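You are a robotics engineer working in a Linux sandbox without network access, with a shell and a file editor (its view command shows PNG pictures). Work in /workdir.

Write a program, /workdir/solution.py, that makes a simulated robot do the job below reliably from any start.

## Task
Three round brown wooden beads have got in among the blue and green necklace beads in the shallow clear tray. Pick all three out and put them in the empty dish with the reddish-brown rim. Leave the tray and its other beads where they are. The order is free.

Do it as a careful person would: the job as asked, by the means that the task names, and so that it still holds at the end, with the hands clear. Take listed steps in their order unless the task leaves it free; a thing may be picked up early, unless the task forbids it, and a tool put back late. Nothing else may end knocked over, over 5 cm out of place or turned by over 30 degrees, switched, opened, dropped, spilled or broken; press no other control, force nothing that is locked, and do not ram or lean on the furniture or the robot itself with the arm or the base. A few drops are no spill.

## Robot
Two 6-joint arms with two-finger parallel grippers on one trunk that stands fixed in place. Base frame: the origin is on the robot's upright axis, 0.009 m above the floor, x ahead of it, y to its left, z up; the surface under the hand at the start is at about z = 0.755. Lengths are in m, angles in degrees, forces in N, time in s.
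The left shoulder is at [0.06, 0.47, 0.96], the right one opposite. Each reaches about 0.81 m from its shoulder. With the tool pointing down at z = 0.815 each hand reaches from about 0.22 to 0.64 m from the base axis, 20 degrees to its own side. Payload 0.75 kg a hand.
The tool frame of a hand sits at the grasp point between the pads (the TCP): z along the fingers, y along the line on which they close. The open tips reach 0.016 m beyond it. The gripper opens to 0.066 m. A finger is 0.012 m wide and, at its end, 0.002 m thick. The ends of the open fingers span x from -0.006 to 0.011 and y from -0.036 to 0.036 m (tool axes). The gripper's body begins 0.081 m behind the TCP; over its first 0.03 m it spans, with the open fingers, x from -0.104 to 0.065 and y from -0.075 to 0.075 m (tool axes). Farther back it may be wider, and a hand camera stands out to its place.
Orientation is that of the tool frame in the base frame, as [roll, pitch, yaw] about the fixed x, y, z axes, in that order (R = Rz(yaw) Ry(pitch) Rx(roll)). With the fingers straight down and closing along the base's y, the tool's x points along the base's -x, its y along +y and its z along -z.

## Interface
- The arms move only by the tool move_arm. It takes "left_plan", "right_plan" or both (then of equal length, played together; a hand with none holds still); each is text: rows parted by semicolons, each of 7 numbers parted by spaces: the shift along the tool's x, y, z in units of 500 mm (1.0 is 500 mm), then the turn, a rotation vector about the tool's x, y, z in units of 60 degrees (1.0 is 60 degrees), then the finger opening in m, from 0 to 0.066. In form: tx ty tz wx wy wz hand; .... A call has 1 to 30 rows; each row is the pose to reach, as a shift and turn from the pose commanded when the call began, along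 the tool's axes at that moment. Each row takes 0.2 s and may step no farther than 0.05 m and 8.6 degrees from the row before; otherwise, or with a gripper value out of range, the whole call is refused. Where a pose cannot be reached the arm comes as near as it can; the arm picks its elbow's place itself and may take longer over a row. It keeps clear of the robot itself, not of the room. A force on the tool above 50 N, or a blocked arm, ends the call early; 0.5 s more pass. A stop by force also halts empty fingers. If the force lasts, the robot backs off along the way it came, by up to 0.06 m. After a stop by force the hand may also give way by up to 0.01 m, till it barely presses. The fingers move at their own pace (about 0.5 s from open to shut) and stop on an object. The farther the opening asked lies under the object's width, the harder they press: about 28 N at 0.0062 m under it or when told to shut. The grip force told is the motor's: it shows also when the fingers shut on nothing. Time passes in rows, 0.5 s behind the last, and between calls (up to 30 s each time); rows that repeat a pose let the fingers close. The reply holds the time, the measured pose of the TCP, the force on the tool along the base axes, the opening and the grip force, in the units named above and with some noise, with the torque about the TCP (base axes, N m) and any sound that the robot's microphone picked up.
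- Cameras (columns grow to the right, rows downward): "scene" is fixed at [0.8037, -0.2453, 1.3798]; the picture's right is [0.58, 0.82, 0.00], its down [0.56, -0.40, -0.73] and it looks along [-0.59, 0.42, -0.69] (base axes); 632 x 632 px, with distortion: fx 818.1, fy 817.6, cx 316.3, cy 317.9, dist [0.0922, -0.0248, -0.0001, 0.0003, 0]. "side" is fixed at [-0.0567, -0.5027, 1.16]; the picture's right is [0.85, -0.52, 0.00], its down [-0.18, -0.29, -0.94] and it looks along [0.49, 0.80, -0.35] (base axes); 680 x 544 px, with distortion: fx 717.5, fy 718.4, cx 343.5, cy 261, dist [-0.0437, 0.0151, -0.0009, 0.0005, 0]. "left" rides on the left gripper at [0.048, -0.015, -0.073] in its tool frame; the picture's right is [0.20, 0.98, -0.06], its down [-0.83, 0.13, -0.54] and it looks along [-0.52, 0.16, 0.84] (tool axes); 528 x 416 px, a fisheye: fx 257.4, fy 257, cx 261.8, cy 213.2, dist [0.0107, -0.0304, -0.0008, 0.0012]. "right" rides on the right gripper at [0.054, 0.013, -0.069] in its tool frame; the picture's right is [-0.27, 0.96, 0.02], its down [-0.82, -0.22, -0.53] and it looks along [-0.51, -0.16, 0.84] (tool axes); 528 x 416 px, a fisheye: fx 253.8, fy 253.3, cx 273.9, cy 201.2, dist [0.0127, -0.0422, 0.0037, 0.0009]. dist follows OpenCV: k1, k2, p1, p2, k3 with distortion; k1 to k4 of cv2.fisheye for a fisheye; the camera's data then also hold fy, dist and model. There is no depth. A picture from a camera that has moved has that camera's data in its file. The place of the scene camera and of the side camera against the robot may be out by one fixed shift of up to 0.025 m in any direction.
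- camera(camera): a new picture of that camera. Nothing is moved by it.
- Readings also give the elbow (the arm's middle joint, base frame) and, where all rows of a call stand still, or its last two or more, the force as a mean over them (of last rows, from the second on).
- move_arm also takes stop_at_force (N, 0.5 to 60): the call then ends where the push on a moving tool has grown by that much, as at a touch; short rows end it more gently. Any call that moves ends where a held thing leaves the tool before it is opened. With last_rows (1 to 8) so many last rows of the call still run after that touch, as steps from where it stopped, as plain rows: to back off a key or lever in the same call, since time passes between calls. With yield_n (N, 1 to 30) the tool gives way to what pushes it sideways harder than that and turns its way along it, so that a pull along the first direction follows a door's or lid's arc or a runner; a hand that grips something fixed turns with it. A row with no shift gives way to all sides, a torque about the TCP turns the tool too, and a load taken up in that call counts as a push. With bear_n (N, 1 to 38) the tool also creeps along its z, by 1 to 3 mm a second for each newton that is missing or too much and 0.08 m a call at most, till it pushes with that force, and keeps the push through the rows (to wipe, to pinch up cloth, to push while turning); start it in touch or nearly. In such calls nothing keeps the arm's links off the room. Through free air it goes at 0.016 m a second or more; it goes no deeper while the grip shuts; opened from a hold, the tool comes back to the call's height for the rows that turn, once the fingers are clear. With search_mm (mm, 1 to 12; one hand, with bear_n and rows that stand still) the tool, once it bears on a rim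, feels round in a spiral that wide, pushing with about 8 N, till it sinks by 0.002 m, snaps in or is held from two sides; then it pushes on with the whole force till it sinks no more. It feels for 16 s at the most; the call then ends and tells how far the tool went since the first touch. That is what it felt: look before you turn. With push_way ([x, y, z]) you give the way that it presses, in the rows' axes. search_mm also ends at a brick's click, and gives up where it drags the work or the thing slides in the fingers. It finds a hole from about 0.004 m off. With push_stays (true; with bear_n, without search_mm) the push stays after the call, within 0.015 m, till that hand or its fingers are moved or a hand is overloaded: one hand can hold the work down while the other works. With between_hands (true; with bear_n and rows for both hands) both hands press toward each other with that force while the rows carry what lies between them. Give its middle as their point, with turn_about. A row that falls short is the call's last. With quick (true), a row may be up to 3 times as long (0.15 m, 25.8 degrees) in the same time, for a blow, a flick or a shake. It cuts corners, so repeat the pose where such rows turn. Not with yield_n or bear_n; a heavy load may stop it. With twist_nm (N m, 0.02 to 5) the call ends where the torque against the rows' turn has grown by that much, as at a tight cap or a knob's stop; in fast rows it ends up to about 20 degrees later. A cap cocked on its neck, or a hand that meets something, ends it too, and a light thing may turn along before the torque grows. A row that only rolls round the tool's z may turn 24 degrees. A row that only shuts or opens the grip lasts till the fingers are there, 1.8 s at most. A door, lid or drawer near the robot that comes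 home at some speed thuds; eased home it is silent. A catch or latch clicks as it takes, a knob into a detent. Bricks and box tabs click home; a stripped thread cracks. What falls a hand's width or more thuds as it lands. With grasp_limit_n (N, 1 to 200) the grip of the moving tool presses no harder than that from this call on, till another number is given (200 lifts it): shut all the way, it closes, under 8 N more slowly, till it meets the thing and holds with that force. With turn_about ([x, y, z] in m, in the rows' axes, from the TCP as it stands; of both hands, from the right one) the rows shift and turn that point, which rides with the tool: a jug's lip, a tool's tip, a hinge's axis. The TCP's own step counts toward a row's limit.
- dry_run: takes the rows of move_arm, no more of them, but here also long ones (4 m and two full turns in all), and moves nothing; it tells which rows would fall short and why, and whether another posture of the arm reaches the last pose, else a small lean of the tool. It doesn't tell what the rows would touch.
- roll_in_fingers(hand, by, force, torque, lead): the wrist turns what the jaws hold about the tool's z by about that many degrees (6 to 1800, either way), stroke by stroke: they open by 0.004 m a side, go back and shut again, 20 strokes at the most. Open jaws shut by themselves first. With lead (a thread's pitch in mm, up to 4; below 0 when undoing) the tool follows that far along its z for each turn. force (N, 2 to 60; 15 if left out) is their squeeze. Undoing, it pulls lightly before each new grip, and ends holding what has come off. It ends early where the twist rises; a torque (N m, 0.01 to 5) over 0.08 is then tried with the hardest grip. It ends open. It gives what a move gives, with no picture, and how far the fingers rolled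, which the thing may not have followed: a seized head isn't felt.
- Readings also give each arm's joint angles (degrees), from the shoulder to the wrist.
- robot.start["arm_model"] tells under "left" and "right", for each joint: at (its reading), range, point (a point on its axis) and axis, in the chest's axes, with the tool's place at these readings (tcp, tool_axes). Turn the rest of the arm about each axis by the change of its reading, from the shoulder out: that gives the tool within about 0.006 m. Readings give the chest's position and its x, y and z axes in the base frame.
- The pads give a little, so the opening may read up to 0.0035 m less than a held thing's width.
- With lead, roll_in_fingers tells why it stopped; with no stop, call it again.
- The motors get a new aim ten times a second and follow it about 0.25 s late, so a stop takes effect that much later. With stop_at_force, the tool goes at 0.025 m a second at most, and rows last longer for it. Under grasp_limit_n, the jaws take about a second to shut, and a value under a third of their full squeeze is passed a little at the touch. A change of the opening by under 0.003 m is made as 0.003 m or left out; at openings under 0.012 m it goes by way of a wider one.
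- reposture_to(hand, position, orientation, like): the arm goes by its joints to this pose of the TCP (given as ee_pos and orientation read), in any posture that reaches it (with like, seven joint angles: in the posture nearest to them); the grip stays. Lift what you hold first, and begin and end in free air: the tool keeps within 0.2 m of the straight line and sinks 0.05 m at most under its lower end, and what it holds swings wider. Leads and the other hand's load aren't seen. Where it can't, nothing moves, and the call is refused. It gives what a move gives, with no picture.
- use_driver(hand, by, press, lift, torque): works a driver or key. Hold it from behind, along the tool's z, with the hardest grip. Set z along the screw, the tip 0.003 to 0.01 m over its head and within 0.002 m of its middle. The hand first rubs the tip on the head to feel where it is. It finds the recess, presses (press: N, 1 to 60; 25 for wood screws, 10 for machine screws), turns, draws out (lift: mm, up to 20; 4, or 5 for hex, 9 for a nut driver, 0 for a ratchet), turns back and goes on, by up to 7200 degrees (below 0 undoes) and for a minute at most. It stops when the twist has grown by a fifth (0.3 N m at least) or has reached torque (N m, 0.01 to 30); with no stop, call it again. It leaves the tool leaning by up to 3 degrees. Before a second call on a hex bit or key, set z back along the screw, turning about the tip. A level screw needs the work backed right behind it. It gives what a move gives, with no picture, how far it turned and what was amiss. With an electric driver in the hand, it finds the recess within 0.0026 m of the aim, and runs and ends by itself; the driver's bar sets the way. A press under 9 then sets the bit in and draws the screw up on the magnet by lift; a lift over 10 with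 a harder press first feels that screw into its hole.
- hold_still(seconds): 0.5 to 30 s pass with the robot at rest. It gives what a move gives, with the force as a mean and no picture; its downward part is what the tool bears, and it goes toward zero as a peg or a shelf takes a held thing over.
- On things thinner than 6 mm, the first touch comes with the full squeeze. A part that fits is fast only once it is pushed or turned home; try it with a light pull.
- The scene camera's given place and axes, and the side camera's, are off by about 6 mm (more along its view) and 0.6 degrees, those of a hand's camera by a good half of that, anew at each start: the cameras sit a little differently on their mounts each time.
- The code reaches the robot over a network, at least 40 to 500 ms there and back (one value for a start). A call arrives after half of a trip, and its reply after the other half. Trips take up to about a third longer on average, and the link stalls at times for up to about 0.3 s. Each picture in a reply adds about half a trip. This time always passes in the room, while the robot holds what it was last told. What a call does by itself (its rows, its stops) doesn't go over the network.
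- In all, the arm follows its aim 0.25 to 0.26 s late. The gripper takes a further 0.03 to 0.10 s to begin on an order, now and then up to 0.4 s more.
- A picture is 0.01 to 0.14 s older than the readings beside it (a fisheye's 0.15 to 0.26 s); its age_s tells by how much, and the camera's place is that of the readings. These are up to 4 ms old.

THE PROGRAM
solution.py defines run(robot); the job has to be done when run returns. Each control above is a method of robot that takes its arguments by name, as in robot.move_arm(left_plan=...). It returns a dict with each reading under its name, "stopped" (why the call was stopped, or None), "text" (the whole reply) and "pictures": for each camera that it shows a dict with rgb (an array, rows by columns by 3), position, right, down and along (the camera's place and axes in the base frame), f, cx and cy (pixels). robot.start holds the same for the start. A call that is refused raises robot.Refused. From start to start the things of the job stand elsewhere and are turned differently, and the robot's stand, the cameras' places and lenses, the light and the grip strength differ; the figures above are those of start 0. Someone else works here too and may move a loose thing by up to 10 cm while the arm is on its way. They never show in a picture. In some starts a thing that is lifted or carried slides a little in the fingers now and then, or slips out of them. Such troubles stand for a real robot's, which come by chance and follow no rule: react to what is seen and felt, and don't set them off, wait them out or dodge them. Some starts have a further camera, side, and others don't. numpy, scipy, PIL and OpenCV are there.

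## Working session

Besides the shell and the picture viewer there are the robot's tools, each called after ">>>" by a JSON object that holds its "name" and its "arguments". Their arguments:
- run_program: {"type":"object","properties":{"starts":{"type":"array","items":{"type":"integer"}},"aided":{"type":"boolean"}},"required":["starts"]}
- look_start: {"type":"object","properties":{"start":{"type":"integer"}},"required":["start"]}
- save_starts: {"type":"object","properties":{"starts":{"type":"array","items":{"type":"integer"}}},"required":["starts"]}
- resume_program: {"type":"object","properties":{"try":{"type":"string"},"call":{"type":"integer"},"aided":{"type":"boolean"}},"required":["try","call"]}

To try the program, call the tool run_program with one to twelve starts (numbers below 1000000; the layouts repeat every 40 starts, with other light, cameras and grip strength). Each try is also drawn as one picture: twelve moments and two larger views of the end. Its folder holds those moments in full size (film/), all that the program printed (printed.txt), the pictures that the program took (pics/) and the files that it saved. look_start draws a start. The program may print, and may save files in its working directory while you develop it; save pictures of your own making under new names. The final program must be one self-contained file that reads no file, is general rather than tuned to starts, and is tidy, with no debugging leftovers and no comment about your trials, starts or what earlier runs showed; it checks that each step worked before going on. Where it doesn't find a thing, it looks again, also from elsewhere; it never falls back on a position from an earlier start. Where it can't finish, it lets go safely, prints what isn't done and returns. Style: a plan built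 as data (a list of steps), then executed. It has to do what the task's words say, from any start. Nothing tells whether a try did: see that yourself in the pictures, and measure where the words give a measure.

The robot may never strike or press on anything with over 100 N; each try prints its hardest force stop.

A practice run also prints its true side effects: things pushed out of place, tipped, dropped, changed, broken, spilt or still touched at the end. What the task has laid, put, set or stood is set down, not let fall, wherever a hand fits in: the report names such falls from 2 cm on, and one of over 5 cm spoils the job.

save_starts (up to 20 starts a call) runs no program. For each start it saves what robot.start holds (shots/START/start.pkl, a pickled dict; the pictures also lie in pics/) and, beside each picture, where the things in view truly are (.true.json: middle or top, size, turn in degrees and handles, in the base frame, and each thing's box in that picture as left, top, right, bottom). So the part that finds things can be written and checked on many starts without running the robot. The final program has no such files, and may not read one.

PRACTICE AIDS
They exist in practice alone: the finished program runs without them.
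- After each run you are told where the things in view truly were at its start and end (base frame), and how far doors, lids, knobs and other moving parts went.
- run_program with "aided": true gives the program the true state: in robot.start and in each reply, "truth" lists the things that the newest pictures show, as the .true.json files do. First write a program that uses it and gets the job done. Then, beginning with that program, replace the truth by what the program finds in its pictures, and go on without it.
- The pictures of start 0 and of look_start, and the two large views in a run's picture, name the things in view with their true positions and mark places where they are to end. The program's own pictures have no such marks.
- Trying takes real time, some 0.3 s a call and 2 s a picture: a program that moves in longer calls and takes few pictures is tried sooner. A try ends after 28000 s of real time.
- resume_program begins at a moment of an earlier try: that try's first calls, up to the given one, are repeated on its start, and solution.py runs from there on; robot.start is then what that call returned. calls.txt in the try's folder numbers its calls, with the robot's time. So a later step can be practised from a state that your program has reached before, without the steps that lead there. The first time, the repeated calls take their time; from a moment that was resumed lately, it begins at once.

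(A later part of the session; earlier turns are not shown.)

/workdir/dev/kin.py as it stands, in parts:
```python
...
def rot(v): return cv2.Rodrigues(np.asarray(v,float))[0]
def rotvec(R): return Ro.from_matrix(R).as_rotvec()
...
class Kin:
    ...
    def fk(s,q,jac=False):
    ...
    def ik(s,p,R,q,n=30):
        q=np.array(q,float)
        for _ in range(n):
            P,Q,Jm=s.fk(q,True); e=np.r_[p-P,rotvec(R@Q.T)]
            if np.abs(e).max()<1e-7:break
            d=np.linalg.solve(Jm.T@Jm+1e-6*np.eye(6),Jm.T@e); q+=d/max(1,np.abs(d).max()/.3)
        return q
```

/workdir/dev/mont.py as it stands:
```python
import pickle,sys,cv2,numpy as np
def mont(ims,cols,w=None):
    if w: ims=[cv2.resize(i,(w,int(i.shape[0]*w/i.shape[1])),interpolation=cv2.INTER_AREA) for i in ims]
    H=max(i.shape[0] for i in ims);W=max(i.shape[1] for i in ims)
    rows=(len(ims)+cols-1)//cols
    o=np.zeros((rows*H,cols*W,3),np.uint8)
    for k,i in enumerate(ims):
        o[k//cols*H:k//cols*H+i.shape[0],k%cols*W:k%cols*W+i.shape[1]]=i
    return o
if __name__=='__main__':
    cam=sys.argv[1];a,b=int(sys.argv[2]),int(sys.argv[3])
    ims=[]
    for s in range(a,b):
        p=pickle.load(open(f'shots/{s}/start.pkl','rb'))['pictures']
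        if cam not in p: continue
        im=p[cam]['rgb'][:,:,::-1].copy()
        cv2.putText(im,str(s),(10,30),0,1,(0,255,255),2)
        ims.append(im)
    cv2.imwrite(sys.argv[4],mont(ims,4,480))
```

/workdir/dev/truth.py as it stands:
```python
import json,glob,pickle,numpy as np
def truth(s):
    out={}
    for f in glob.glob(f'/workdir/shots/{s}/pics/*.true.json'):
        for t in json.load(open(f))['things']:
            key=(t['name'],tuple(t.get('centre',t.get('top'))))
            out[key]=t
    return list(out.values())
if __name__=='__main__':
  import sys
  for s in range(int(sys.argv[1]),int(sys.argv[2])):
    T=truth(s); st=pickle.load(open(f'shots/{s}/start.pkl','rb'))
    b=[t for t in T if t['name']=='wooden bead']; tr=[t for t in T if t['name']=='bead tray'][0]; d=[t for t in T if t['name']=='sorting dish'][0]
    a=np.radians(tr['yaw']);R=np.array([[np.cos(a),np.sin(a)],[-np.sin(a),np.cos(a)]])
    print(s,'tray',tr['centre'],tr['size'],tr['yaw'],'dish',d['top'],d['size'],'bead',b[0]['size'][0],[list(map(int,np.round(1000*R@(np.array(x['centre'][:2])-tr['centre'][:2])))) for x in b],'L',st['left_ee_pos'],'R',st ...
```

```bash
cd /workdir; python3 - <<'E'
import pickle,sys,numpy as np
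sys.path.insert(0,'/workdir/dev')
from kin import *
np.set_printoptions(precision=2,suppress=True,linewidth=200,floatmode='fixed')
out=[]
for s in [0,5,31]:
    L=pickle.load(open(f'/workdir/runs/004_start{s}/log.pkl','rb'))
    K=Kin(L[0][2],'left'); q00=None; o=[]
    for k,c,r in L[1:]:
        if k=='cam':continue
        q=np.radians(np.array(r['left_joint angles'])[J])
        p,R,Jm=K.fk(q,True)
        A=np.vstack([Jm[:3]/1e-4,np.eye(6)/np.radians(.03)]); q=q+np.linalg.lstsq(A,np.r_[(r['left_ee_pos']-p)/1e-4,np.zeros(6)],rcond=None)[0]
        if q00 is None: q00=c; print(np.degrees(q))
        o.append(('%5s %5.2f '%(k,np.degrees(c-q00)[1]) if s==0 else '')+' '.join('%5.2f'%v for v in np.degrees(c-q))+('!' if 'out of reach' in r['text'] else ''))
    out.append(o)
for l in zip(*out): print(' | '.join(l))
E
```

```text
[38.00 34.61 83.94 -0.20 37.72  0.40]
[42.29 37.25 80.16  0.10 37.83  0.20]
[35.63 40.03 77.43  0.11 38.71  0.10]
   go  0.00  0.20  0.49 -0.43  0.21 -1.29 -0.45 | -0.22  0.75  0.35 -0.11 -1.28 -0.24 | -0.12  0.53 -0.50 -0.13 -1.14 -0.10
still  0.00  0.21  0.44 -0.41  0.21 -1.18 -0.35 | -0.19  0.74  0.32 -0.10 -1.16 -0.14 | -0.02  0.49 -0.46 -0.33 -0.93  0.20
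still  0.00  0.21  0.44 -0.41  0.21 -1.18 -0.35 | -0.19  0.74  0.32 -0.10 -1.16 -0.14 | -0.02  0.49 -0.46 -0.33 -0.93  0.20
still  0.00  0.21  0.44 -0.41  0.21 -1.18 -0.35 | -0.19  0.74  0.32 -0.10 -1.16 -0.14 | -0.02  0.49 -0.46 -0.33 -0.93  0.20
 step  0.30  0.27  0.38 -0.20 -0.09 -0.86  0.45 | -0.05  0.59 -0.10  0.10 -0.86 -0.04 |  0.11  0.63 -0.76 -0.03 -0.62  0.50
 step  0.60  0.26  0.38 -0.39 -0.00 -0.75  0.55 |  0.05  0.79 -0.53  0.19 -0.58 -0.14 |  0.20  0.43 -0.27  0.08 -0.83  0.20
 step  0.90  0.12  0.30 -0.31  0.30 -0.47  0.15 |  0.14  0.69 -0.63 -0.10 -0.38  0.36 |  0.23  0.53 -0.36 -0.23 -0.72  0.50
 step  1.20  0.19  0.23  0.04  0.20 -0.85 -0.05 |  0.12  0.77 -0.86  0.00 -0.09  0.16 |  0.24  0.47 -0.38 -0.13 -0.55  0.40
 step  1.50  0.21  0.44 -0.38 -0.00 -0.54  0.35 |  0.17  0.72 -0.74 -0.20 -0.19  0.36 |  0.21  0.50 -0.38 -0.03 -0.55  0.30
 step  1.80  0.11  0.43 -0.48  0.41 -0.26 -0.15 |  0.24  0.76 -0.80 -0.12 -0.28  0.26 |  0.19  0.50 -0.47 -0.22 -0.45  0.50
 step  2.10  0.08  0.39 -0.31  0.41 -0.67  0.05 |  0.13  0.74 -0.54  0.19 -0.39  0.26 |  0.12  0.26  0.06  0.27 -1.01 -0.10
 step  2.40  0.01  0.37 -0.40  0.71 -0.36 -0.35 |  0.08  0.68 -0.60  0.29 -0.35 -0.14 |  0.23  0.55 -0.35 -0.01 -0.72  0.20
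 step  2.10 -0.17  0.03  0.01  0.30 -0.67 -0.35 | -0.07  0.38 -0.20 -0.11 -0.66  0.16 |  0.08  0.23  0.10 -0.22 -1.15  0.10
 step  1.80 -0.10 -0.28  0.43  0.00 -1.05 -0.35 | -0.12  0.08  0.20 -0.51 -0.96  0.06 | -0.07 -0.05  0.50 -0.12 -1.26 -0.10
 step  1.50 -0.12 -0.58  0.51  0.01 -0.97 -0.25 | -0.10 -0.21  0.39 -0.61 -0.96 -0.04 | -0.12 -0.33  0.55 -0.42 -0.92  0.20
 step  1.20 -0.10 -0.89  0.81  0.00 -1.16 -0.05 | -0.20 -0.48  0.51 -0.40 -1.16 -0.04 | -0.09 -0.65  0.71 -0.32 -1.14  0.00
 step  0.90 -0.15 -1.18  0.61  0.40 -1.06 -0.35 | -0.28 -0.80  0.20 -0.11 -0.85 -0.34 | -0.01 -0.96  0.42 -0.43 -0.84  0.60
 step  0.60 -0.22 -1.47  1.01  0.20 -1.37 -0.65 | -0.21 -1.10  0.37 -0.31 -0.98  0.06 | -0.12 -1.24  0.80 -0.33 -1.16  0.10
 step  0.30 -0.16 -1.75  0.64  0.20 -1.03 -0.25 | -0.12 -1.42  0.27 -0.50 -0.77 -0.14 | -0.08 -1.53  1.05 -0.43 -1.43 -0.10
 step  0.00 -0.03 -2.04  0.67 -0.20 -1.28 -0.05 | -0.02 -1.71  0.38 -0.61 -0.97  0.36 | -0.16 -1.79  0.83 -0.23 -1.35 -0.10
 step -0.30 -0.04 -2.22  0.92  0.21 -1.35  0.15 | -0.17 -1.99  0.28 -0.01 -0.87 -0.14 | -0.15 -2.13  0.72 -0.22 -1.15  0.00
 step -0.60 -0.13 -2.10  0.51 -0.00 -0.86 -0.25 | -0.22 -1.99  0.34 -0.21 -1.00 -0.34 | -0.07 -2.21  0.93 -0.52 -1.34  0.10
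 step -0.90 -0.03 -2.08  0.54  0.01 -1.05 -0.05 | -0.19 -2.00  0.50 -0.31 -1.26 -0.14 | -0.09 -2.24  1.11 -0.31 -1.65  0.10
 step -1.20  0.08 -2.17  0.83 -0.30 -1.35  0.05 | -0.18 -1.98  0.42 -0.40 -1.15  0.06 | -0.22 -2.11  0.68  0.07 -1.11 -0.30
 step -1.50 -0.04 -2.01  0.32 -0.09 -0.75 -0.15 | -0.25 -2.11  0.46 -0.10 -1.08 -0.24 | -0.25 -2.07  0.63  0.08 -1.23 -0.20
 step -1.80 -0.05 -2.24  0.69 -0.08 -1.06 -0.05 | -0.06 -2.03  0.21 -0.71 -0.74  0.66 | -0.09 -2.03  0.66 -0.22 -1.32  0.00
 step -1.50  0.09 -1.93  0.30 -0.09 -0.76  0.45 |  0.10 -1.72 -0.20 -0.31 -0.45  0.26 |  0.05 -1.62 -0.06 -0.22 -0.83  0.50
 step -1.20  0.24 -1.64 -0.07  0.01 -0.74  0.35 |  0.02 -1.37 -0.38  0.00 -0.75 -0.34 |  0.12 -1.34 -0.23 -0.02 -0.91  0.30
 step -0.90  0.18 -1.34 -0.41  0.31 -0.47  0.35 |  0.02 -1.07 -0.62  0.19 -0.58 -0.24 |  0.05 -1.03 -0.17  0.18 -0.94 -0.20
 step -0.60  0.12 -1.04 -0.32  0.61 -0.47 -0.05 |  0.05 -0.76 -0.51  0.29 -0.57  0.06 |  0.09 -0.75 -0.18  0.28 -0.74  0.20
 step -0.30  0.13 -0.78 -0.28  0.20 -0.56  0.05 |  0.09 -0.47 -0.32  0.28 -0.77 -0.24 |  0.12 -0.47 -0.08  0.17 -0.83  0.10
 step  0.00 -0.01 -0.47 -0.56  0.50 -0.35 -0.15 |  0.21 -0.19 -0.64 -0.40 -0.48  0.26 |  0.06 -0.15 -0.16  0.17 -0.73  0.10
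 step  0.30  0.01 -0.16 -0.18  0.52 -0.77 -0.35 |  0.19  0.12 -0.28 -0.22 -0.75  0.46 |  0.05  0.13 -0.20  0.18 -0.75 -0.20
 step  0.60  0.11  0.11 -0.54  0.41 -0.43 -0.15 |  0.03  0.42 -0.62  0.08 -0.48 -0.24 |  0.11  0.25  0.14 -0.02 -1.02  0.00
 step  0.90  0.07  0.41 -0.29  0.41 -0.66  0.15 |  0.14  0.65 -0.43 -0.30 -0.69  0.16 |  0.05  0.23  0.05  0.18 -0.91  0.10
 step  1.20  0.03  0.41 -0.51  0.71 -0.38 -0.15 |  0.11  0.51 -0.32 -0.00 -0.77  0.16 |  0.06  0.34 -0.09  0.37 -0.74 -0.10
 step  1.50  0.21  0.32 -0.18  0.12 -0.76  0.25 |  0.10  0.73 -0.68 -0.01 -0.45 -0.04 |  0.15  0.38 -0.28  0.08 -0.55  0.20
 step  1.80  0.16  0.26 -0.24  0.20 -0.48  0.35 |  0.13  0.73 -0.67 -0.22 -0.45  0.26 |  0.14  0.44 -0.47 -0.23 -0.33  0.50
 step  0.00 -0.19 -1.52  0.80 -0.09 -1.26 -0.05 | -0.31 -1.11  0.57 -0.11 -1.18 -0.34 | -0.06 -1.39  0.70 -0.11 -0.94  0.00
still  0.00 -0.09 -1.54  0.41 -0.09 -0.85  0.05 | -0.26 -1.08  0.49 -0.02 -1.17 -0.34 | -0.03 -1.38  0.69 -0.13 -0.95  0.20
 step  1.80  0.16  0.26 -0.36  0.52 -0.55  0.15 |  0.11  0.69 -0.82  0.30 -0.17  0.16 |  0.19  0.38 -0.25  0.18 -0.93  0.40
still  1.80  0.16  0.25 -0.27  0.42 -0.66  0.15 |  0.10  0.67 -0.72  0.30 -0.26  0.06 |  0.13  0.39  0.02  0.18 -1.05  0.30
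 step  0.00 -0.18 -1.53  0.54  0.01 -0.94 -0.15 | -0.17 -1.10  0.33 -0.62 -1.10  0.16 | -0.09 -1.33  0.54 -0.22 -1.23  0.10
still  0.00 -0.13 -1.54  0.40  0.10 -0.85 -0.15 | -0.06 -1.12  0.34 -0.62 -1.09  0.36 | -0.08 -1.37  0.42 -0.12 -1.03  0.10
 step  3.60  0.10  0.39 -0.27  0.81 -0.75 -0.05 |  0.18  0.94 -0.92  0.29 -0.48  0.16 |  0.04  0.72 -0.57  0.79 -0.65 -0.20
still  3.60  0.08  0.19 -0.08  0.30 -0.95 -0.15 |  0.14  0.89 -0.75  0.19 -0.59  0.06 | -0.01  0.56 -0.37  0.08 -0.73  0.00
 step  0.00 -0.28 -2.07  0.33  0.11 -0.75 -0.55 | -0.19 -2.01  0.34 -0.60 -1.09 -0.14 | -0.12 -2.17  0.71 -0.43 -1.24 -0.40
still  0.00 -0.20 -1.90  0.00  0.10 -0.56 -0.45 | -0.22 -1.83  0.20 -0.41 -1.05 -0.04 | -0.07 -2.05  0.61 -0.32 -1.25 -0.30
```

```bash
cd /workdir; python3 - <<'E'
import pickle,sys,numpy as np
sys.path.insert(0,'/workdir/dev')
from kin import *
np.set_printoptions(precision=2,suppress=True,linewidth=200,floatmode='fixed',sign=' ')
for s in [0]:
    L=pickle.load(open(f'/workdir/runs/004_start{s}/log.pkl','rb'))
    K=Kin(L[0][2],'left')
    def cam(p): return p['position'],np.array([p['right'],p['down'],p['along']]).T
    cp,cR=cam(L[0][2]['pictures']['left']); tR=K.R0.T@cR; tp=K.R0.T@(cp-K.p0)
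    for k,c,r in L[1:50]:
        if k=='cam':
            cp,cR=cam(r['pictures']['left']); R=cR@tR.T; p=cp-R@tp
            print('   cam: cmd-q',np.degrees(qc-K.ik(p,R,q)),'dp',(p-pc)*1000,'dw',np.degrees(rotvec(R@Rc.T)));continue
        qc=c
        q=np.radians(np.array(r['left_joint angles'])[J]); p,R=K.fk(q); pc,Rc=K.fk(c)
        Rr=Ro.from_euler('xyz',r['left_orientation'],degrees=True).as_matrix()
        print('%6s: cmd-q'%k,np.degrees(c-q),'dp',(r['left_ee_pos']-pc)*1000,'dw',np.degrees(rotvec(Rr@Rc.T)),'fk',(p-r['left_ee_pos'])*1000)
E
```

```text
    go: cmd-q [ 0.20  0.50 -0.40  0.21 -1.26 -0.45] dp [-2.91  5.41  0.43] dw [ 0.74  0.95  0.50] fk [ 0.26 -0.25  0.32]
   cam: cmd-q [ 0.20  0.39 -0.38  0.14 -1.06 -0.35] dp [-2.33  4.76  0.02] dw [ 0.63  0.84  0.46]
 still: cmd-q [ 0.20  0.40 -0.40  0.21 -1.16 -0.35] dp [-2.61  5.21  0.23] dw [ 0.68  0.87  0.40] fk [ 0.05 -0.12 -0.32]
 still: cmd-q [ 0.20  0.40 -0.40  0.21 -1.16 -0.35] dp [-2.61  5.21  0.23] dw [ 0.68  0.87  0.40] fk [ 0.05 -0.12 -0.32]
 still: cmd-q [ 0.20  0.40 -0.40  0.21 -1.16 -0.35] dp [-2.61  5.21  0.23] dw [ 0.68  0.87  0.40] fk [ 0.05 -0.12 -0.32]
   cam: cmd-q [ 0.20  0.39 -0.38  0.14 -1.06 -0.35] dp [-2.33  4.76  0.02] dw [ 0.63  0.84  0.46]
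  step: cmd-q [ 0.25  0.40 -0.20 -0.09 -0.86  0.45] dp [-0.86  3.92  1.33] dw [ 0.52  0.48 -0.09] fk [-0.12 -0.24  0.23]
   cam: cmd-q [ 0.25  0.25 -0.03 -0.06 -0.92  0.38] dp [-0.58  3.41  0.96] dw [ 0.51  0.48 -0.08]
  step: cmd-q [ 0.30  0.40 -0.40  0.01 -0.76  0.55] dp [-1.40  4.33  0.32] dw [ 0.60  0.41 -0.28] fk [ 0.22  0.40  0.19]
   cam: cmd-q [ 0.23  0.30 -0.34 -0.10 -0.67  0.61] dp [-1.39  3.78  0.00] dw [ 0.56  0.45 -0.29]
  step: cmd-q [ 0.15  0.30 -0.30  0.31 -0.46  0.15] dp [-1.02  3.04  0.41] dw [ 0.56  0.17 -0.07] fk [ 0.37  0.22  0.14]
   cam: cmd-q [ 0.08  0.23 -0.23  0.24 -0.41  0.08] dp [-0.83  2.35  0.35] dw [ 0.44  0.17 -0.11]
  step: cmd-q [ 0.20  0.20  0.00  0.21 -0.86 -0.05] dp [-0.12  2.95  1.30] dw [ 0.48  0.34  0.02] fk [-0.18  0.37 -0.49]
   cam: cmd-q [ 0.17  0.21  0.01 -0.03 -0.79  0.07] dp [-0.62  2.50  1.01] dw [ 0.35  0.45  0.11]
  step: cmd-q [ 0.25  0.50 -0.40  0.01 -0.56  0.35] dp [-0.90  3.36  1.30] dw [ 0.34  0.29 -0.04] fk [ 0.12  0.45  0.53]
   cam: cmd-q [ 0.18  0.38 -0.43 -0.07 -0.45  0.29] dp [-1.40  3.16  0.56] dw [ 0.35  0.36 -0.06]
  step: cmd-q [ 0.10  0.40 -0.50  0.41 -0.26 -0.15] dp [-0.87  3.17  0.99] dw [ 0.42  0.08  0.12] fk [-0.15  0.06 -0.35]
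   cam: cmd-q [ 0.12  0.45 -0.53  0.31 -0.20 -0.19] dp [-0.91  3.14  1.01] dw [ 0.33  0.09  0.14]
  step: cmd-q [ 0.05  0.40 -0.30  0.41 -0.66  0.05] dp [-1.31  3.29  1.08] dw [ 0.60  0.16 -0.16] fk [-0.14 -0.37  0.22]
   cam: cmd-q [ 0.09  0.35 -0.26  0.31 -0.62  0.14] dp [-1.14  2.93  1.06] dw [ 0.58  0.21 -0.20]
  step: cmd-q [ 0.00  0.40 -0.40  0.71 -0.36 -0.35] dp [-0.94  2.90  0.78] dw [ 0.61 -0.00 -0.04] fk [-0.09 -0.08  0.32]
   cam: cmd-q [-0.02  0.31 -0.39  0.61 -0.28 -0.32] dp [-1.20  2.48  0.31] dw [ 0.55  0.03 -0.01]
  step: cmd-q [-0.15  0.00  0.00  0.31 -0.66 -0.35] dp [-2.31  0.39 -0.52] dw [ 0.49  0.48  0.02] fk [ 0.11  0.28 -0.37]
   cam: cmd-q [-0.20  0.02 -0.04  0.22 -0.60 -0.36] dp [-2.63  0.14 -0.84] dw [ 0.43  0.46  0.01]
  step: cmd-q [-0.10 -0.30  0.40  0.01 -1.06 -0.35] dp [-1.87  0.07 -1.61] dw [ 0.47  0.78  0.26] fk [-0.17  0.21 -0.40]
   cam: cmd-q [-0.02 -0.27  0.37 -0.07 -0.99 -0.23] dp [-1.59  0.69 -1.86] dw [ 0.44  0.80  0.19]
  step: cmd-q [-0.15 -0.60  0.50  0.01 -0.96 -0.25] dp [-1.90 -0.04 -4.10] dw [ 0.62  0.83  0.02] fk [-0.23 -0.21 -0.17]
   cam: cmd-q [-0.12 -0.58  0.36 -0.03 -0.79 -0.17] dp [-2.16  0.05 -4.73] dw [ 0.56  0.86  0.04]
  step: cmd-q [-0.10 -0.90  0.80  0.01 -1.16 -0.05] dp [-1.42 -0.25 -5.60] dw [ 0.75  1.02 -0.06] fk [-0.05  0.10 -0.15]
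   cam: cmd-q [-0.12 -0.83  0.71 -0.03 -1.08 -0.05] dp [-1.77 -0.32 -5.49] dw [ 0.71  0.97 -0.08]
  step: cmd-q [-0.15 -1.20  0.60  0.41 -1.06 -0.35] dp [-2.32  0.94 -9.49] dw [ 1.21  1.19 -0.12] fk [-0.04  0.13 -0.29]
   cam: cmd-q [-0.15 -1.16  0.53  0.41 -0.97 -0.34] dp [-2.39  1.04 -9.67] dw [ 1.17  1.11 -0.05]
  step: cmd-q [-0.20 -1.50  1.00  0.21 -1.36 -0.65] dp [ -2.50  -0.37 -10.48] dw [ 1.05  1.45  0.19] fk [ 0.12  0.27 -0.30]
   cam: cmd-q [-0.23 -1.45  0.93  0.11 -1.27 -0.61] dp [ -2.74  -0.51 -10.66] dw [ 1.01  1.50  0.26]
  step: cmd-q [-0.15 -1.70  0.60  0.21 -1.06 -0.25] dp [ -3.26   1.02 -15.07] dw [ 1.38  1.58 -0.10] fk [-0.17  0.36  0.37]
   cam: cmd-q [-0.20 -1.78  0.62  0.11 -0.97 -0.21] dp [ -3.66   0.72 -15.29] dw [ 1.33  1.66 -0.06]
  step: cmd-q [ 0.00 -2.00  0.70 -0.19 -1.26 -0.05] dp [ -4.11   2.21 -17.97] dw [ 1.46  2.16  0.02] fk [ 0.52  0.10  0.64]
   cam: cmd-q [-0.02 -2.06  0.52 -0.34 -1.03  0.51] dp [ -4.26   2.22 -18.72] dw [ 1.52  2.08 -0.32]
  step: cmd-q [-0.05 -2.20  0.90  0.21 -1.36  0.15] dp [ -2.83   2.31 -18.36] dw [ 1.81  2.01 -0.28] fk [-0.18  0.02  0.12]
   cam: cmd-q [-0.02 -2.22  0.84  0.21 -1.29  0.16] dp [ -2.97   2.67 -18.72] dw [ 1.85  1.94 -0.27]
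  step: cmd-q [-0.10 -2.10  0.50  0.01 -0.86 -0.25] dp [ -4.14   1.60 -18.95] dw [ 1.46  1.89  0.07] fk [ 0.20  0.29  0.04]
   cam: cmd-q [-0.12 -2.08  0.43 -0.05 -0.73 -0.20] dp [ -4.10   1.61 -18.98] dw [ 1.37  1.94  0.09]
  step: cmd-q [-0.05 -2.10  0.50  0.01 -1.06 -0.05] dp [ -3.73   2.60 -18.74] dw [ 1.64  1.99 -0.04] fk [-0.37  0.05 -0.42]
   cam: cmd-q [-0.02 -2.08  0.49 -0.06 -1.00  0.08] dp [ -3.93   2.63 -19.00] dw [ 1.58  2.06 -0.06]
  step: cmd-q [ 0.10 -2.20  0.80 -0.29 -1.36  0.05] dp [ -3.00   2.60 -18.34] dw [ 1.46  2.24  0.18] fk [-0.09  0.37 -0.45]
   cam: cmd-q [ 0.09 -2.10  0.67 -0.31 -1.29  0.10] dp [ -3.50   3.05 -18.58] dw [ 1.49  2.30  0.17]
  step: cmd-q [-0.05 -2.00  0.30 -0.09 -0.76 -0.15] dp [ -3.96   2.40 -18.93] dw [ 1.45  1.97  0.11] fk [-0.21  0.02  0.01]
   cam: cmd-q [-0.04 -2.00  0.29 -0.16 -0.72 -0.05] dp [ -4.11   2.38 -18.93] dw [ 1.36  2.01  0.10]
  step: cmd-q [-0.10 -2.20  0.70 -0.09 -1.06 -0.05] dp [ -3.39   2.01 -19.42] dw [ 1.55  2.11  0.06] fk [-0.27 -0.56  0.50]
```

```bash
cd /workdir; python3 - <<'E'
import pickle,cv2,sys,numpy as np
sys.path.insert(0,'dev')
from mont import mont
o=[]
for s in [0,5,31]:
    L=pickle.load(open(f'runs/004_start{s}/log.pkl','rb'))
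    ims=[list(r['pictures'].values())[0]['rgb'][:,:,::-1] for k,c,r in L if k=='cam']
    o.append(cv2.resize(ims[8][10:230,160:370],None,fx=3,fy=3,interpolation=cv2.INTER_CUBIC))
cv2.imwrite('dev/a.png',mont(o,3))
E
```

```text
(no output)
```

View /workdir/dev/a.png

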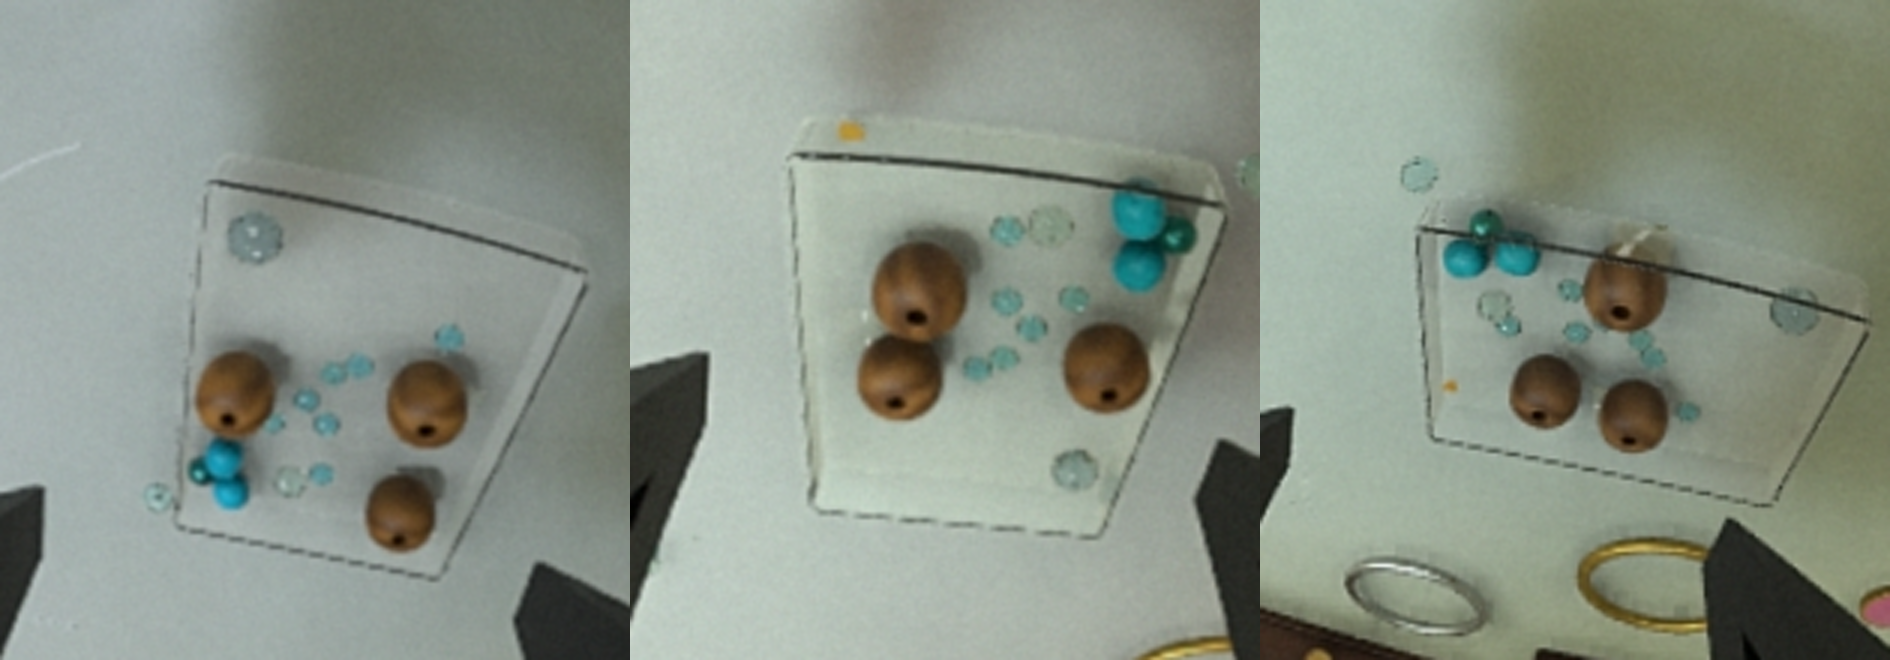

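```bash
cd /workdir; cat > dev/view.py <<'E'
import numpy as np, cv2
def unit(v):
    v=np.asarray(v,float); return v/np.linalg.norm(v,axis=-1,keepdims=True)
def orthonormal(m):
    u,_,v=np.linalg.svd(m); return u@v
class View:
    def __init__(self, picture):
        self.place = np.array(picture["position"], float)
        self.axes = orthonormal(np.array([picture[k] for k in ("right", "down", "along")], float).T)
        self.f = picture["f"]
        self.lens = np.array([[self.f, 0, picture["cx"]], [0, picture.get("fy", self.f), picture["cy"]], [0, 0, 1.]])
        self.dist = np.array(picture.get("dist", np.zeros(5)), float)
        self.fisheye = picture.get("model") == "fisheye"
        rgb = np.asarray(picture["rgb"], np.float32)
        self.raw=picture['rgb']
        some = rgb[::4, ::4].reshape(-1, 3)
        light = some.mean(1)
        bench = some[(light > .5 * np.percentile(light, 95)) & (some.max(1) < 252)]
        self.rgb = rgb / np.median(bench if len(bench) > 50 else some + 1, axis=0)
        self.size = rgb.shape[1::-1]
    def rays(self, px):
        px = np.asarray(px, float)
        flat = px.reshape(-1, 2)
        if self.fisheye:
            xy = (flat - self.lens[:2, 2]) / np.diag(self.lens)[:2]
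            r = np.maximum(np.linalg.norm(xy, axis=1), 1e-9)
            grid = np.linspace(0, 1.35, 700)
            a = np.interp(r, np.maximum.accumulate(self._bend(grid)), grid)
            out = np.c_[xy * (np.sin(a) / r)[:, None], np.cos(a)]
        else:
            xy = cv2.undistortPoints(flat[:, None].copy(), self.lens, self.dist)[:, 0]
            out = unit(np.c_[xy, np.ones(len(xy))])
        return out.reshape(px.shape[:-1] + (3,)) @ self.axes.T
    def _bend(self, a):
        return a * np.polyval([*self.dist[3::-1], 1], a * a)
    def pixels(self, rays):
        x, y, z = np.moveaxis(np.asarray(rays, float) @ self.axes, -1, 0)
        if self.fisheye:
            r = np.maximum(np.hypot(x, y), 1e-12)
            a = np.arctan2(r, z)
            gain = np.where(a < 1.3, self._bend(a), 10 * a) / r
            u, v = x * gain, y * gain
        else:
            z = np.maximum(z, 1e-6)
            x, y = np.clip(x / z, -1, 1), np.clip(y / z, -1, 1)
            k1, k2, p1, p2, k3 = self.dist
            r2 = x * x + y * y
            gain = 1 + r2 * (k1 + r2 * (k2 + r2 * k3))
            u = x * gain + 2 * p1 * x * y + p2 * (r2 + 2 * x * x)
            v = y * gain + 2 * p2 * x * y + p1 * (r2 + 2 * y * y)
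        return np.stack([u, v], -1) * np.diag(self.lens)[:2] + self.lens[:2, 2]
    def project(self, points):
        return self.pixels(np.asarray(points) - self.place)
    def on_plane(self, rays, z):
        return self.place + rays * ((z - self.place[2]) / np.minimum(rays[..., 2:], -1e-3))
def sample(image, px):
    px = np.asarray(px, np.float32)
    grid = px.reshape(-1, px.shape[-2] if px.ndim > 1 else 1, 2)
    out = cv2.remap(image, grid[..., 0], grid[..., 1], cv2.INTER_LINEAR, borderMode=cv2.BORDER_CONSTANT)
    return out.reshape(px.shape[:-1] + image.shape[2:])
E
python3 - <<'E'
import sys,pickle,json,numpy as np
sys.path.insert(0,'/workdir/dev')
from view import *
from truth import truth
np.set_printoptions(precision=2,suppress=True,linewidth=200)
rows=[]
for s in range(40):
    st=pickle.load(open(f'/workdir/shots/{s}/start.pkl','rb'))
    for c,p in st['pictures'].items():
        v=View(p)
        for t in json.load(open(f'/workdir/shots/{s}/pics/000_{c}.true.json'))['things']:
            if t['name']=='wooden bead' and 'box' in t:
                l,u,r,b=t['box'];cx,cy=(l+r)/2,(u+b)/2;R=(r-l)/2
                g=np.array([[cx-.5+R*.4*np.cos(a),cy-.5+R*.4*np.sin(a)] for a in np.arange(8)*np.pi/4])
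                col=np.median(sample(v.rgb,g),0)
                rows.append((s,['scene','side','left','right'].index(c),R,*col,np.log(col[0]/col[2]),np.log(col[0]/col[1]),np.log(col[1]/col[2]),*(v.project(t['centre'])-[cx,cy])))
    for t in truth(s):
        if t['name']=='sorting dish' and 'centre' in t and s<14: print(s,t['size'],t['foot_top_z'],[x['top'][2] for x in truth(s) if 'top' in x],[x['size'] for x in truth(s) if x['name']=='bead tray'])
rows=np.array(rows)
for c in range(4):
    r=rows[rows[:,1]==c];print(c,len(r));print(np.percentile(r[:,2:],[0,3,10,50,90,100],axis=0))
E
```

```text
2 [0.104, 0.102, 0.024] [0.725, 0.749] [0.729] [[0.092, 0.068, 0.014]]
3 [0.105, 0.103, 0.024] [0.712, 0.736] [0.716] [[0.092, 0.069, 0.014]]
4 [0.12, 0.117, 0.026] [0.785, 0.811] [0.789] [[0.105, 0.079, 0.016]]
5 [0.117, 0.114, 0.025] [0.744, 0.769] [0.748] [[0.103, 0.077, 0.016]]
6 [0.105, 0.102, 0.024] [0.726, 0.75] [0.729] [[0.092, 0.069, 0.014]]
7 [0.118, 0.115, 0.027] [0.799, 0.825] [0.803] [[0.104, 0.077, 0.016]]
8 [0.105, 0.102, 0.022] [0.65, 0.672] [0.653] [[0.092, 0.069, 0.014]]
9 [0.12, 0.117, 0.029] [0.869, 0.898] [0.873] [[0.105, 0.079, 0.016]]
10 [0.104, 0.102, 0.025] [0.755, 0.781] [0.759] [[0.092, 0.068, 0.014]]
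11 [0.118, 0.115, 0.027] [0.823, 0.85] [0.827] [[0.104, 0.077, 0.016]]
0 120
[[  6.     0.37   0.28   0.17   0.47   0.24   0.22 -11.65  -3.66]
 [  6.5    0.47   0.34   0.21   0.56   0.26   0.26  -9.11  -2.97]
 [  7.     0.52   0.37   0.23   0.6    0.28   0.3   -7.21   3.82]
 [  8.5    0.63   0.45   0.3    0.74   0.33   0.4    0.7   11.02]
 [ 11.5    0.75   0.54   0.38   0.88   0.4    0.53   7.93  16.76]
 [ 12.5    0.96   0.71   0.49   1.13   0.45   0.82  11.96  31.6 ]]
1 120
[[ 5.    0.36  0.24  0.16  0.4   0.23  0.17 -7.05  3.46]
 [ 5.5   0.44  0.32  0.2   0.52  0.26  0.24 -6.51  4.29]
 [ 6.    0.47  0.34  0.23  0.58  0.27  0.28 -5.28  6.95]
 [ 8.    0.6   0.43  0.29  0.7   0.32  0.37 -0.86 13.67]
 [10.5   0.77  0.56  0.4   0.86  0.37  0.5   5.12 20.07]
 [12.    0.89  0.68  0.57  0.99  0.45  0.65  8.33 26.15]]
2 95
[[  4.     0.     0.     0.      nan    nan    nan -20.34 -16.4 ]
 [  4.5    0.     0.     0.      nan    nan    nan -17.73 -13.38]
 [  5.     0.56   0.41   0.29    nan    nan    nan -14.64  -7.46]
 [  6.5    0.69   0.51   0.36    nan    nan    nan  -1.86  -0.79]
 [  8.     0.83   0.63   0.47    nan    nan    nan   6.55   9.14]
 [ 14.5    0.91   0.7    0.55    nan    nan    nan  15.6   13.1 ]]
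3 72
[[  4.     0.47   0.35   0.25   0.32   0.16   0.16 -14.63 -19.74]
 [  4.5    0.53   0.39   0.27   0.38   0.17   0.18  -9.71 -18.24]
 [  5.     0.56   0.42   0.29   0.47   0.21   0.23  -8.52 -10.08]
 [  6.     0.67   0.5    0.35   0.63   0.3    0.33   2.63   1.43]
 [  7.45   0.8    0.64   0.48   0.73   0.35   0.41  10.91   8.73]
 [ 11.     0.92   0.73   0.62   0.77   0.38   0.47  18.77  11.65]]<stdin>:16: RuntimeWarning: invalid value encountered in scalar divide
```

```bash
cd /workdir; cat > dev/beads.py <<'E'
import numpy as np, cv2
from collections import namedtuple
from scipy import ndimage
from view import *
Disc = namedtuple("Disc", "ray angle support pixel radius")
def brownness(view):
    r, g, b = np.moveaxis(np.log(cv2.GaussianBlur(view.rgb, (0, 0), .7) + .05), -1, 0)
    return np.minimum(r - b, 3.5 * np.minimum(r - g, g - b))
def cross_axes(ray):
    a = unit(np.cross(ray, np.eye(3)[np.argmin(np.abs(ray))]))
    return np.array([a, np.cross(ray, a)])
def fit_circle(points):
    sol = np.linalg.lstsq(np.c_[2 * points, np.ones(len(points))], (points ** 2).sum(1), rcond=None)[0]
    return sol[:2], np.sqrt(max(sol[2] + sol[:2] @ sol[:2], 1e-12))
def best_circle(points, low, high, tolerance, draws=120):
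    if len(points) < 8: return None
    trio = points[np.random.default_rng(0).integers(len(points), size=(draws, 3))]
    lhs = 2 * (trio[:, 1:] - trio[:, :1]); rhs = (trio[:, 1:] ** 2 - trio[:, :1] ** 2).sum(2)
    ok = np.abs(np.linalg.det(lhs)) > 1e-3 * low ** 2
    centres = np.linalg.solve(lhs[ok], rhs[ok, :, None])[..., 0]
    radii = np.linalg.norm(trio[ok, 0] - centres, axis=1)
    ok = (radii > low) & (radii < high)
    if not ok.any(): return None
    miss = np.linalg.norm(points - centres[ok, None], axis=2) - radii[ok, None]
    miss = miss[np.argmin(np.minimum(miss ** 2, tolerance ** 2).sum(1))]
    for _ in range(3):
        on = np.abs(miss) < tolerance
        if on.sum() < 8: return None
        centre, radius = fit_circle(points[on])
        miss = np.linalg.norm(points - centre, axis=1) - radius
    return (centre, radius, on) if low<radius<high else None
def fit_disc(view, brown, ray, radius):
    turn = np.arange(48) * np.pi / 24
    spokes = np.c_[np.cos(turn), np.sin(turn)]
    for spread in (.6, .25):
        across = cross_axes(ray) / view.f
        steps = np.arange(radius * (1 - .6*spread) - 3, radius * (1 + spread) + 3.5, .25)
        px = view.pixels(ray + (spokes[:, None] * steps[:, None]) @ across)
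        colour, tint = sample(view.rgb, px), sample(brown, px)
        slope = np.linalg.norm(ndimage.gaussian_filter1d(colour, 2, axis=1, order=1), axis=2)[:, 8:-8]
        inner, outer = tint[:, :-16], tint[:, 16:]
        peak = slope >= ndimage.maximum_filter1d(slope, 5, axis=1)
        peak[:, [0, -1]] = False
        strength = slope * peak * (inner > .25) * np.clip(inner - outer - .08, 0, .3) * (colour[:, 16:].mean(2) > .3)
        found = strength.max(1) > 5e-4
        points = (spokes * steps[8:-8][strength.argmax(1), None])[found]
        circle = best_circle(points, radius * (1 - .6*spread) - .5, radius * (1 + spread) + 1, .35 + .015 * radius)
        if circle is None: return None
        centre, radius, on = circle
        ray = unit(ray + centre @ across)
    inside = sample(brown, view.pixels(ray + (spokes[:, None] * radius * np.array([.25, .5, .7])[:, None]) @ across))
    if (inside > .27).mean() < .45: return None
    return Disc(ray, np.arctan(radius / view.f), on.sum() / len(spokes), view.pixels(ray), radius)
def find_discs(view, smallest=3., largest=40., near=None, support=.3):
    brown = brownness(view)
    mask = brown > .3
    holes, count = ndimage.label(~mask)
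    mask |= (np.bincount(holes.ravel()) < 90)[holes]
    depth = cv2.distanceTransform(mask.astype(np.uint8), cv2.DIST_L2, 5)
    peaks = (depth >= ndimage.maximum_filter(depth, 5)) & (depth > .55 * smallest) & (depth < largest)
    rows, cols = np.nonzero(peaks)
    discs, tried = [], []
    for i in np.argsort(-depth[rows, cols])[:400]:
        px, size = np.array([cols[i], rows[i]], float), float(depth[rows[i], cols[i]])
        if any(np.linalg.norm(px - p) < r for p, r in tried): continue
        tried.append((px, size))
        disc = fit_disc(view, brown, view.rays(px), max(size, smallest))
        if disc and disc.support >= support and smallest <= disc.radius <= largest:
            if all(np.linalg.norm(disc.pixel - d.pixel) > .6 * d.radius for d in discs):
                discs.append(disc); tried.append((disc.pixel, .9*disc.radius))
    return discs
E
cat > dev/t_discs.py <<'E'
import sys,pickle,json,time,numpy as np
from beads import *
from mont import mont
crops=[];fps=[]
for c in ['scene','side','left','right']:
  hit=tot=fp=0;t0=time.time();sup=[];fs=[];off=[]
  for s in range(40):
    p=pickle.load(open(f'/workdir/shots/{s}/start.pkl','rb'))['pictures'][c]
    v=View(p);D=find_discs(v,3.5,16)
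    used=set()
    for t in json.load(open(f'/workdir/shots/{s}/pics/000_{c}.true.json'))['things']:
        if t['name']=='wooden bead' and 'box' in t:
            l,u,r,b=t['box'];C=np.array([l+r,u+b])/2;R=(r-l)/2;tot+=1
            m=[i for i,d in enumerate(D) if np.linalg.norm(d.pixel-C)<R*.6]
            if m: hit+=1;used|=set(m);sup.append(D[m[0]].support);off.append([*(D[m[0]].pixel-C),2*np.sin(D[m[0]].angle)*np.linalg.norm(v.place-t['centre'])/t['size'][0]])
            else:
                im=cv2.resize(cv2.getRectSubPix(p['rgb'],(50,50),tuple(C))[:,:,::-1],None,fx=3,fy=3);cv2.putText(im,f'{s}{c}',(2,14),0,.5,(0,255,255));crops.append(im)
    for i,d in enumerate(D):
        if i not in used:
            fp+=1;fs.append(d.support)
            if d.support>.5:
                im=cv2.resize(cv2.getRectSubPix(p['rgb'],(50,50),tuple(d.pixel))[:,:,::-1],None,fx=3,fy=3);cv2.putText(im,f'{s}{c} {d.support:.2f}',(2,14),0,.5,(0,0,255));fps.append(im)
  print(c,hit,tot,'fp',fp,'t',(time.time()-t0)/40,np.percentile(sup,[0,5,25,50]).round(2),np.sort(fs)[-8:].round(2),np.mean(off,0).round(3),np.std(off,0).round(3))
cv2.imwrite('/workdir/dev/a.png',mont((crops+fps)[:72],12))
E
cd dev; python3 t_discs.py
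```

```text
scene 120 120 fp 196 t 0.10522634983062744 [0.54 0.65 0.74 0.84] [0.52 0.54 0.56 0.58 0.67 0.69 0.69 0.71] [-0.389 -0.54   1.037] [0.285 0.554 0.027]
side 116 120 fp 417 t 0.08642241954803467 [0.44 0.5  0.65 0.75] [0.58 0.58 0.6  0.62 0.65 0.67 0.71 0.77] [-0.4    0.192  1.026] [0.582 1.182 0.066]
left 90 95 fp 440 t 0.05897262692451477 [0.48 0.66 0.83 0.96] [0.52 0.52 0.52 0.54 0.54 0.56 0.65 1.  ] [-0.592 -0.526  0.992] [0.429 0.371 0.035]
right 71 72 fp 286 t 0.03939616084098816 [0.6  0.69 0.82 0.94] [0.52 0.54 0.54 0.54 0.58 0.6  0.65 0.69] [-0.555 -0.514  1.013] [0.354 0.347 0.03 ]
```

View /workdir/dev/a.png

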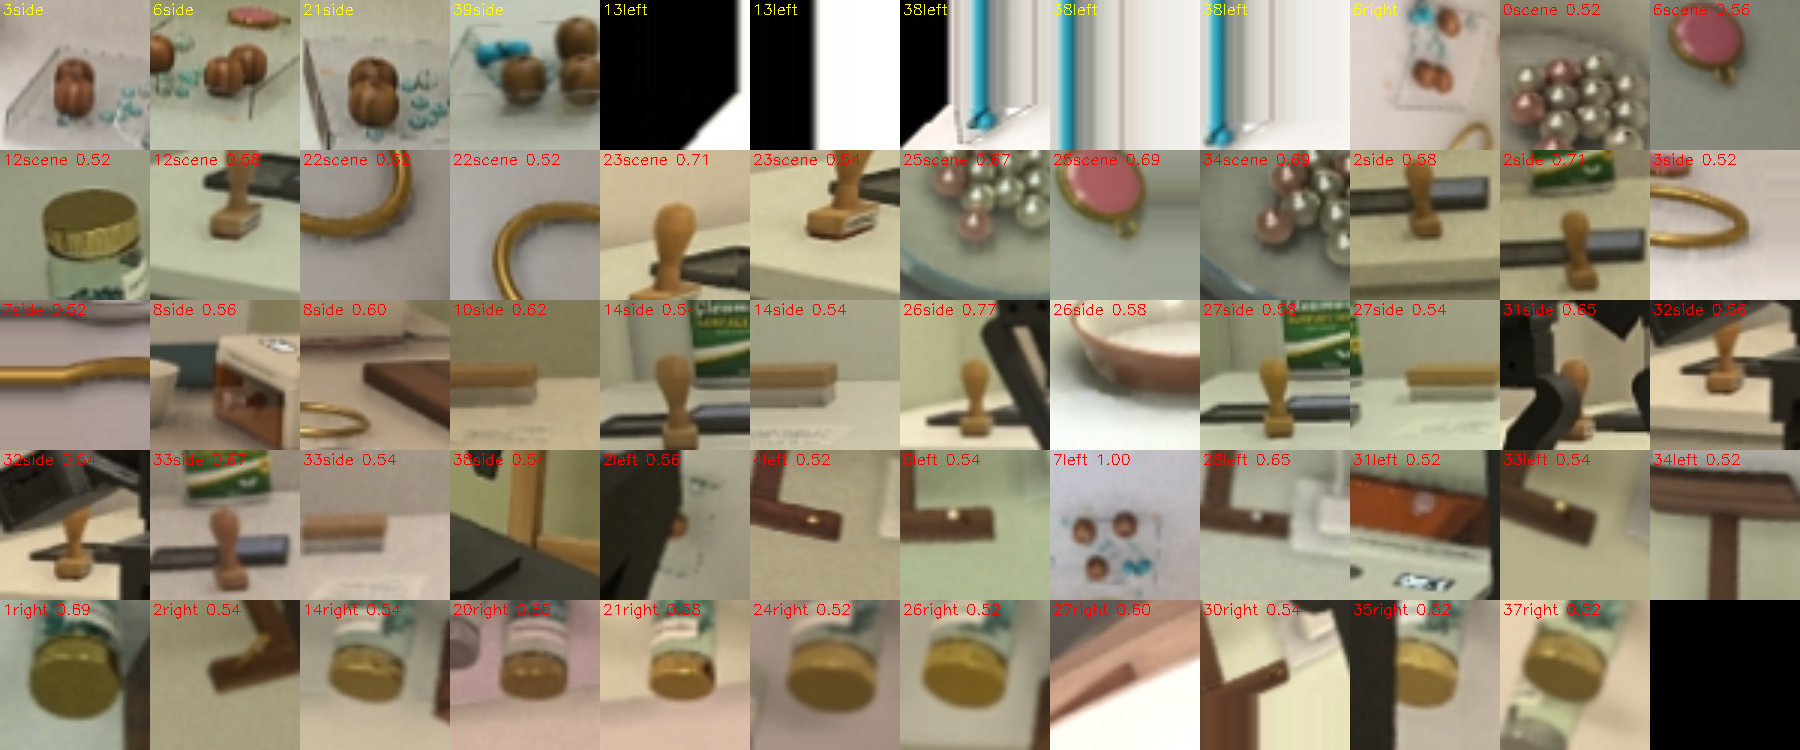

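```bash
cd /workdir; cat > dev/id2_body.py <<'E'
import pickle
def run(robot):
    b=np.array([t['centre'] for t in robot.start['truth'] if t['name']=='wooden bead'])
    D=np.array([t['top'] for t in robot.start['truth'] if t['name']=='sorting dish' and 'top' in t][0])
    B=b.mean(0)
    h='left' if B[1]>0 else 'right'; side=1 if h=='left' else -1
    log=[('start',h,robot.start)]
    K=Kin(robot.start,h)
    DOWN=np.diag([-1.,1,-1])
    cmd=[np.array(robot.start[h+'_ee_pos']),DOWN.copy()]
    def move(p,R,g):
        d=cmd[1].T@(p-cmd[0]); w=np.degrees(rotvec(cmd[1].T@R))
        n=int(max(2,np.ceil(np.linalg.norm(d)/.02),np.ceil(np.linalg.norm(w)/7)))
        rows=[' '.join('%.6f'%v for v in [*(d*min(1,k/n)/.5),*(w*min(1,k/n)/60),g]) for k in range(1,n+3)]
        r=robot.move_arm(**{h+'_plan':';'.join(rows)}); cmd[:]=[p,R]
        log.append(('move',(p,R,g),r))
        if 'out of reach' in r['text'] or r['stopped']: print(r['text'][:600])
        log.append(('cam',None,robot.camera(camera=h)))
    az=np.arctan2(B[1]-.47*side,B[0]-.06)
    def ori(lean,roll,sl=0): return rot([0,0,az])@rot([np.radians(sl),-np.radians(lean),0])@DOWN@rot([0,0,np.radians(roll)])
    for lean,roll,sl,d,g in [(15,0,0,.16,.066),(15,0,0,.16,.045),(15,0,0,.16,.026),(15,0,0,.16,.014),(15,0,0,.16,0),(15,0,0,.11,.066),(15,0,0,.08,.066),(15,0,0,.06,.066),(15,45,0,.07,.066),(15,90,0,.07,.066),(15,20,0,.07,.066),(15,-45,0,.07,.066),(15,-90,0,.07,.066),(15,0,0,.07,.066),(35,0,0,.09,.066),(25,0,0,.07,.066),(5,0,0,.07,.066),(15,0,20,.08,.066),(15,0,0,.07,.066),(15,0,-20,.08,.066),(15,0,0,.07,.066),(15,0,0,.14,.066)]:
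        R=ori(lean,roll,sl); move(B-R[:,2]*d,R,g)
    for o in [[.05,0,0],[0,0,0],[-.05,0,0],[0,0,0],[0,.05,0],[0,0,0],[0,-.05,0],[0,0,0]]:
        move(B-R[:,2]*.09+o,R,.066)
    az=np.arctan2(D[1]-.47*side,D[0]-.06); R=ori(25,0)
    for d in [.13,.09,.065]: move(D-R[:,2]*d,R,.016)
    pickle.dump(log,open('log.pkl','wb'))
E
cat dev/kin.py dev/id2_body.py > solution.py
```

```text
(no output)
```

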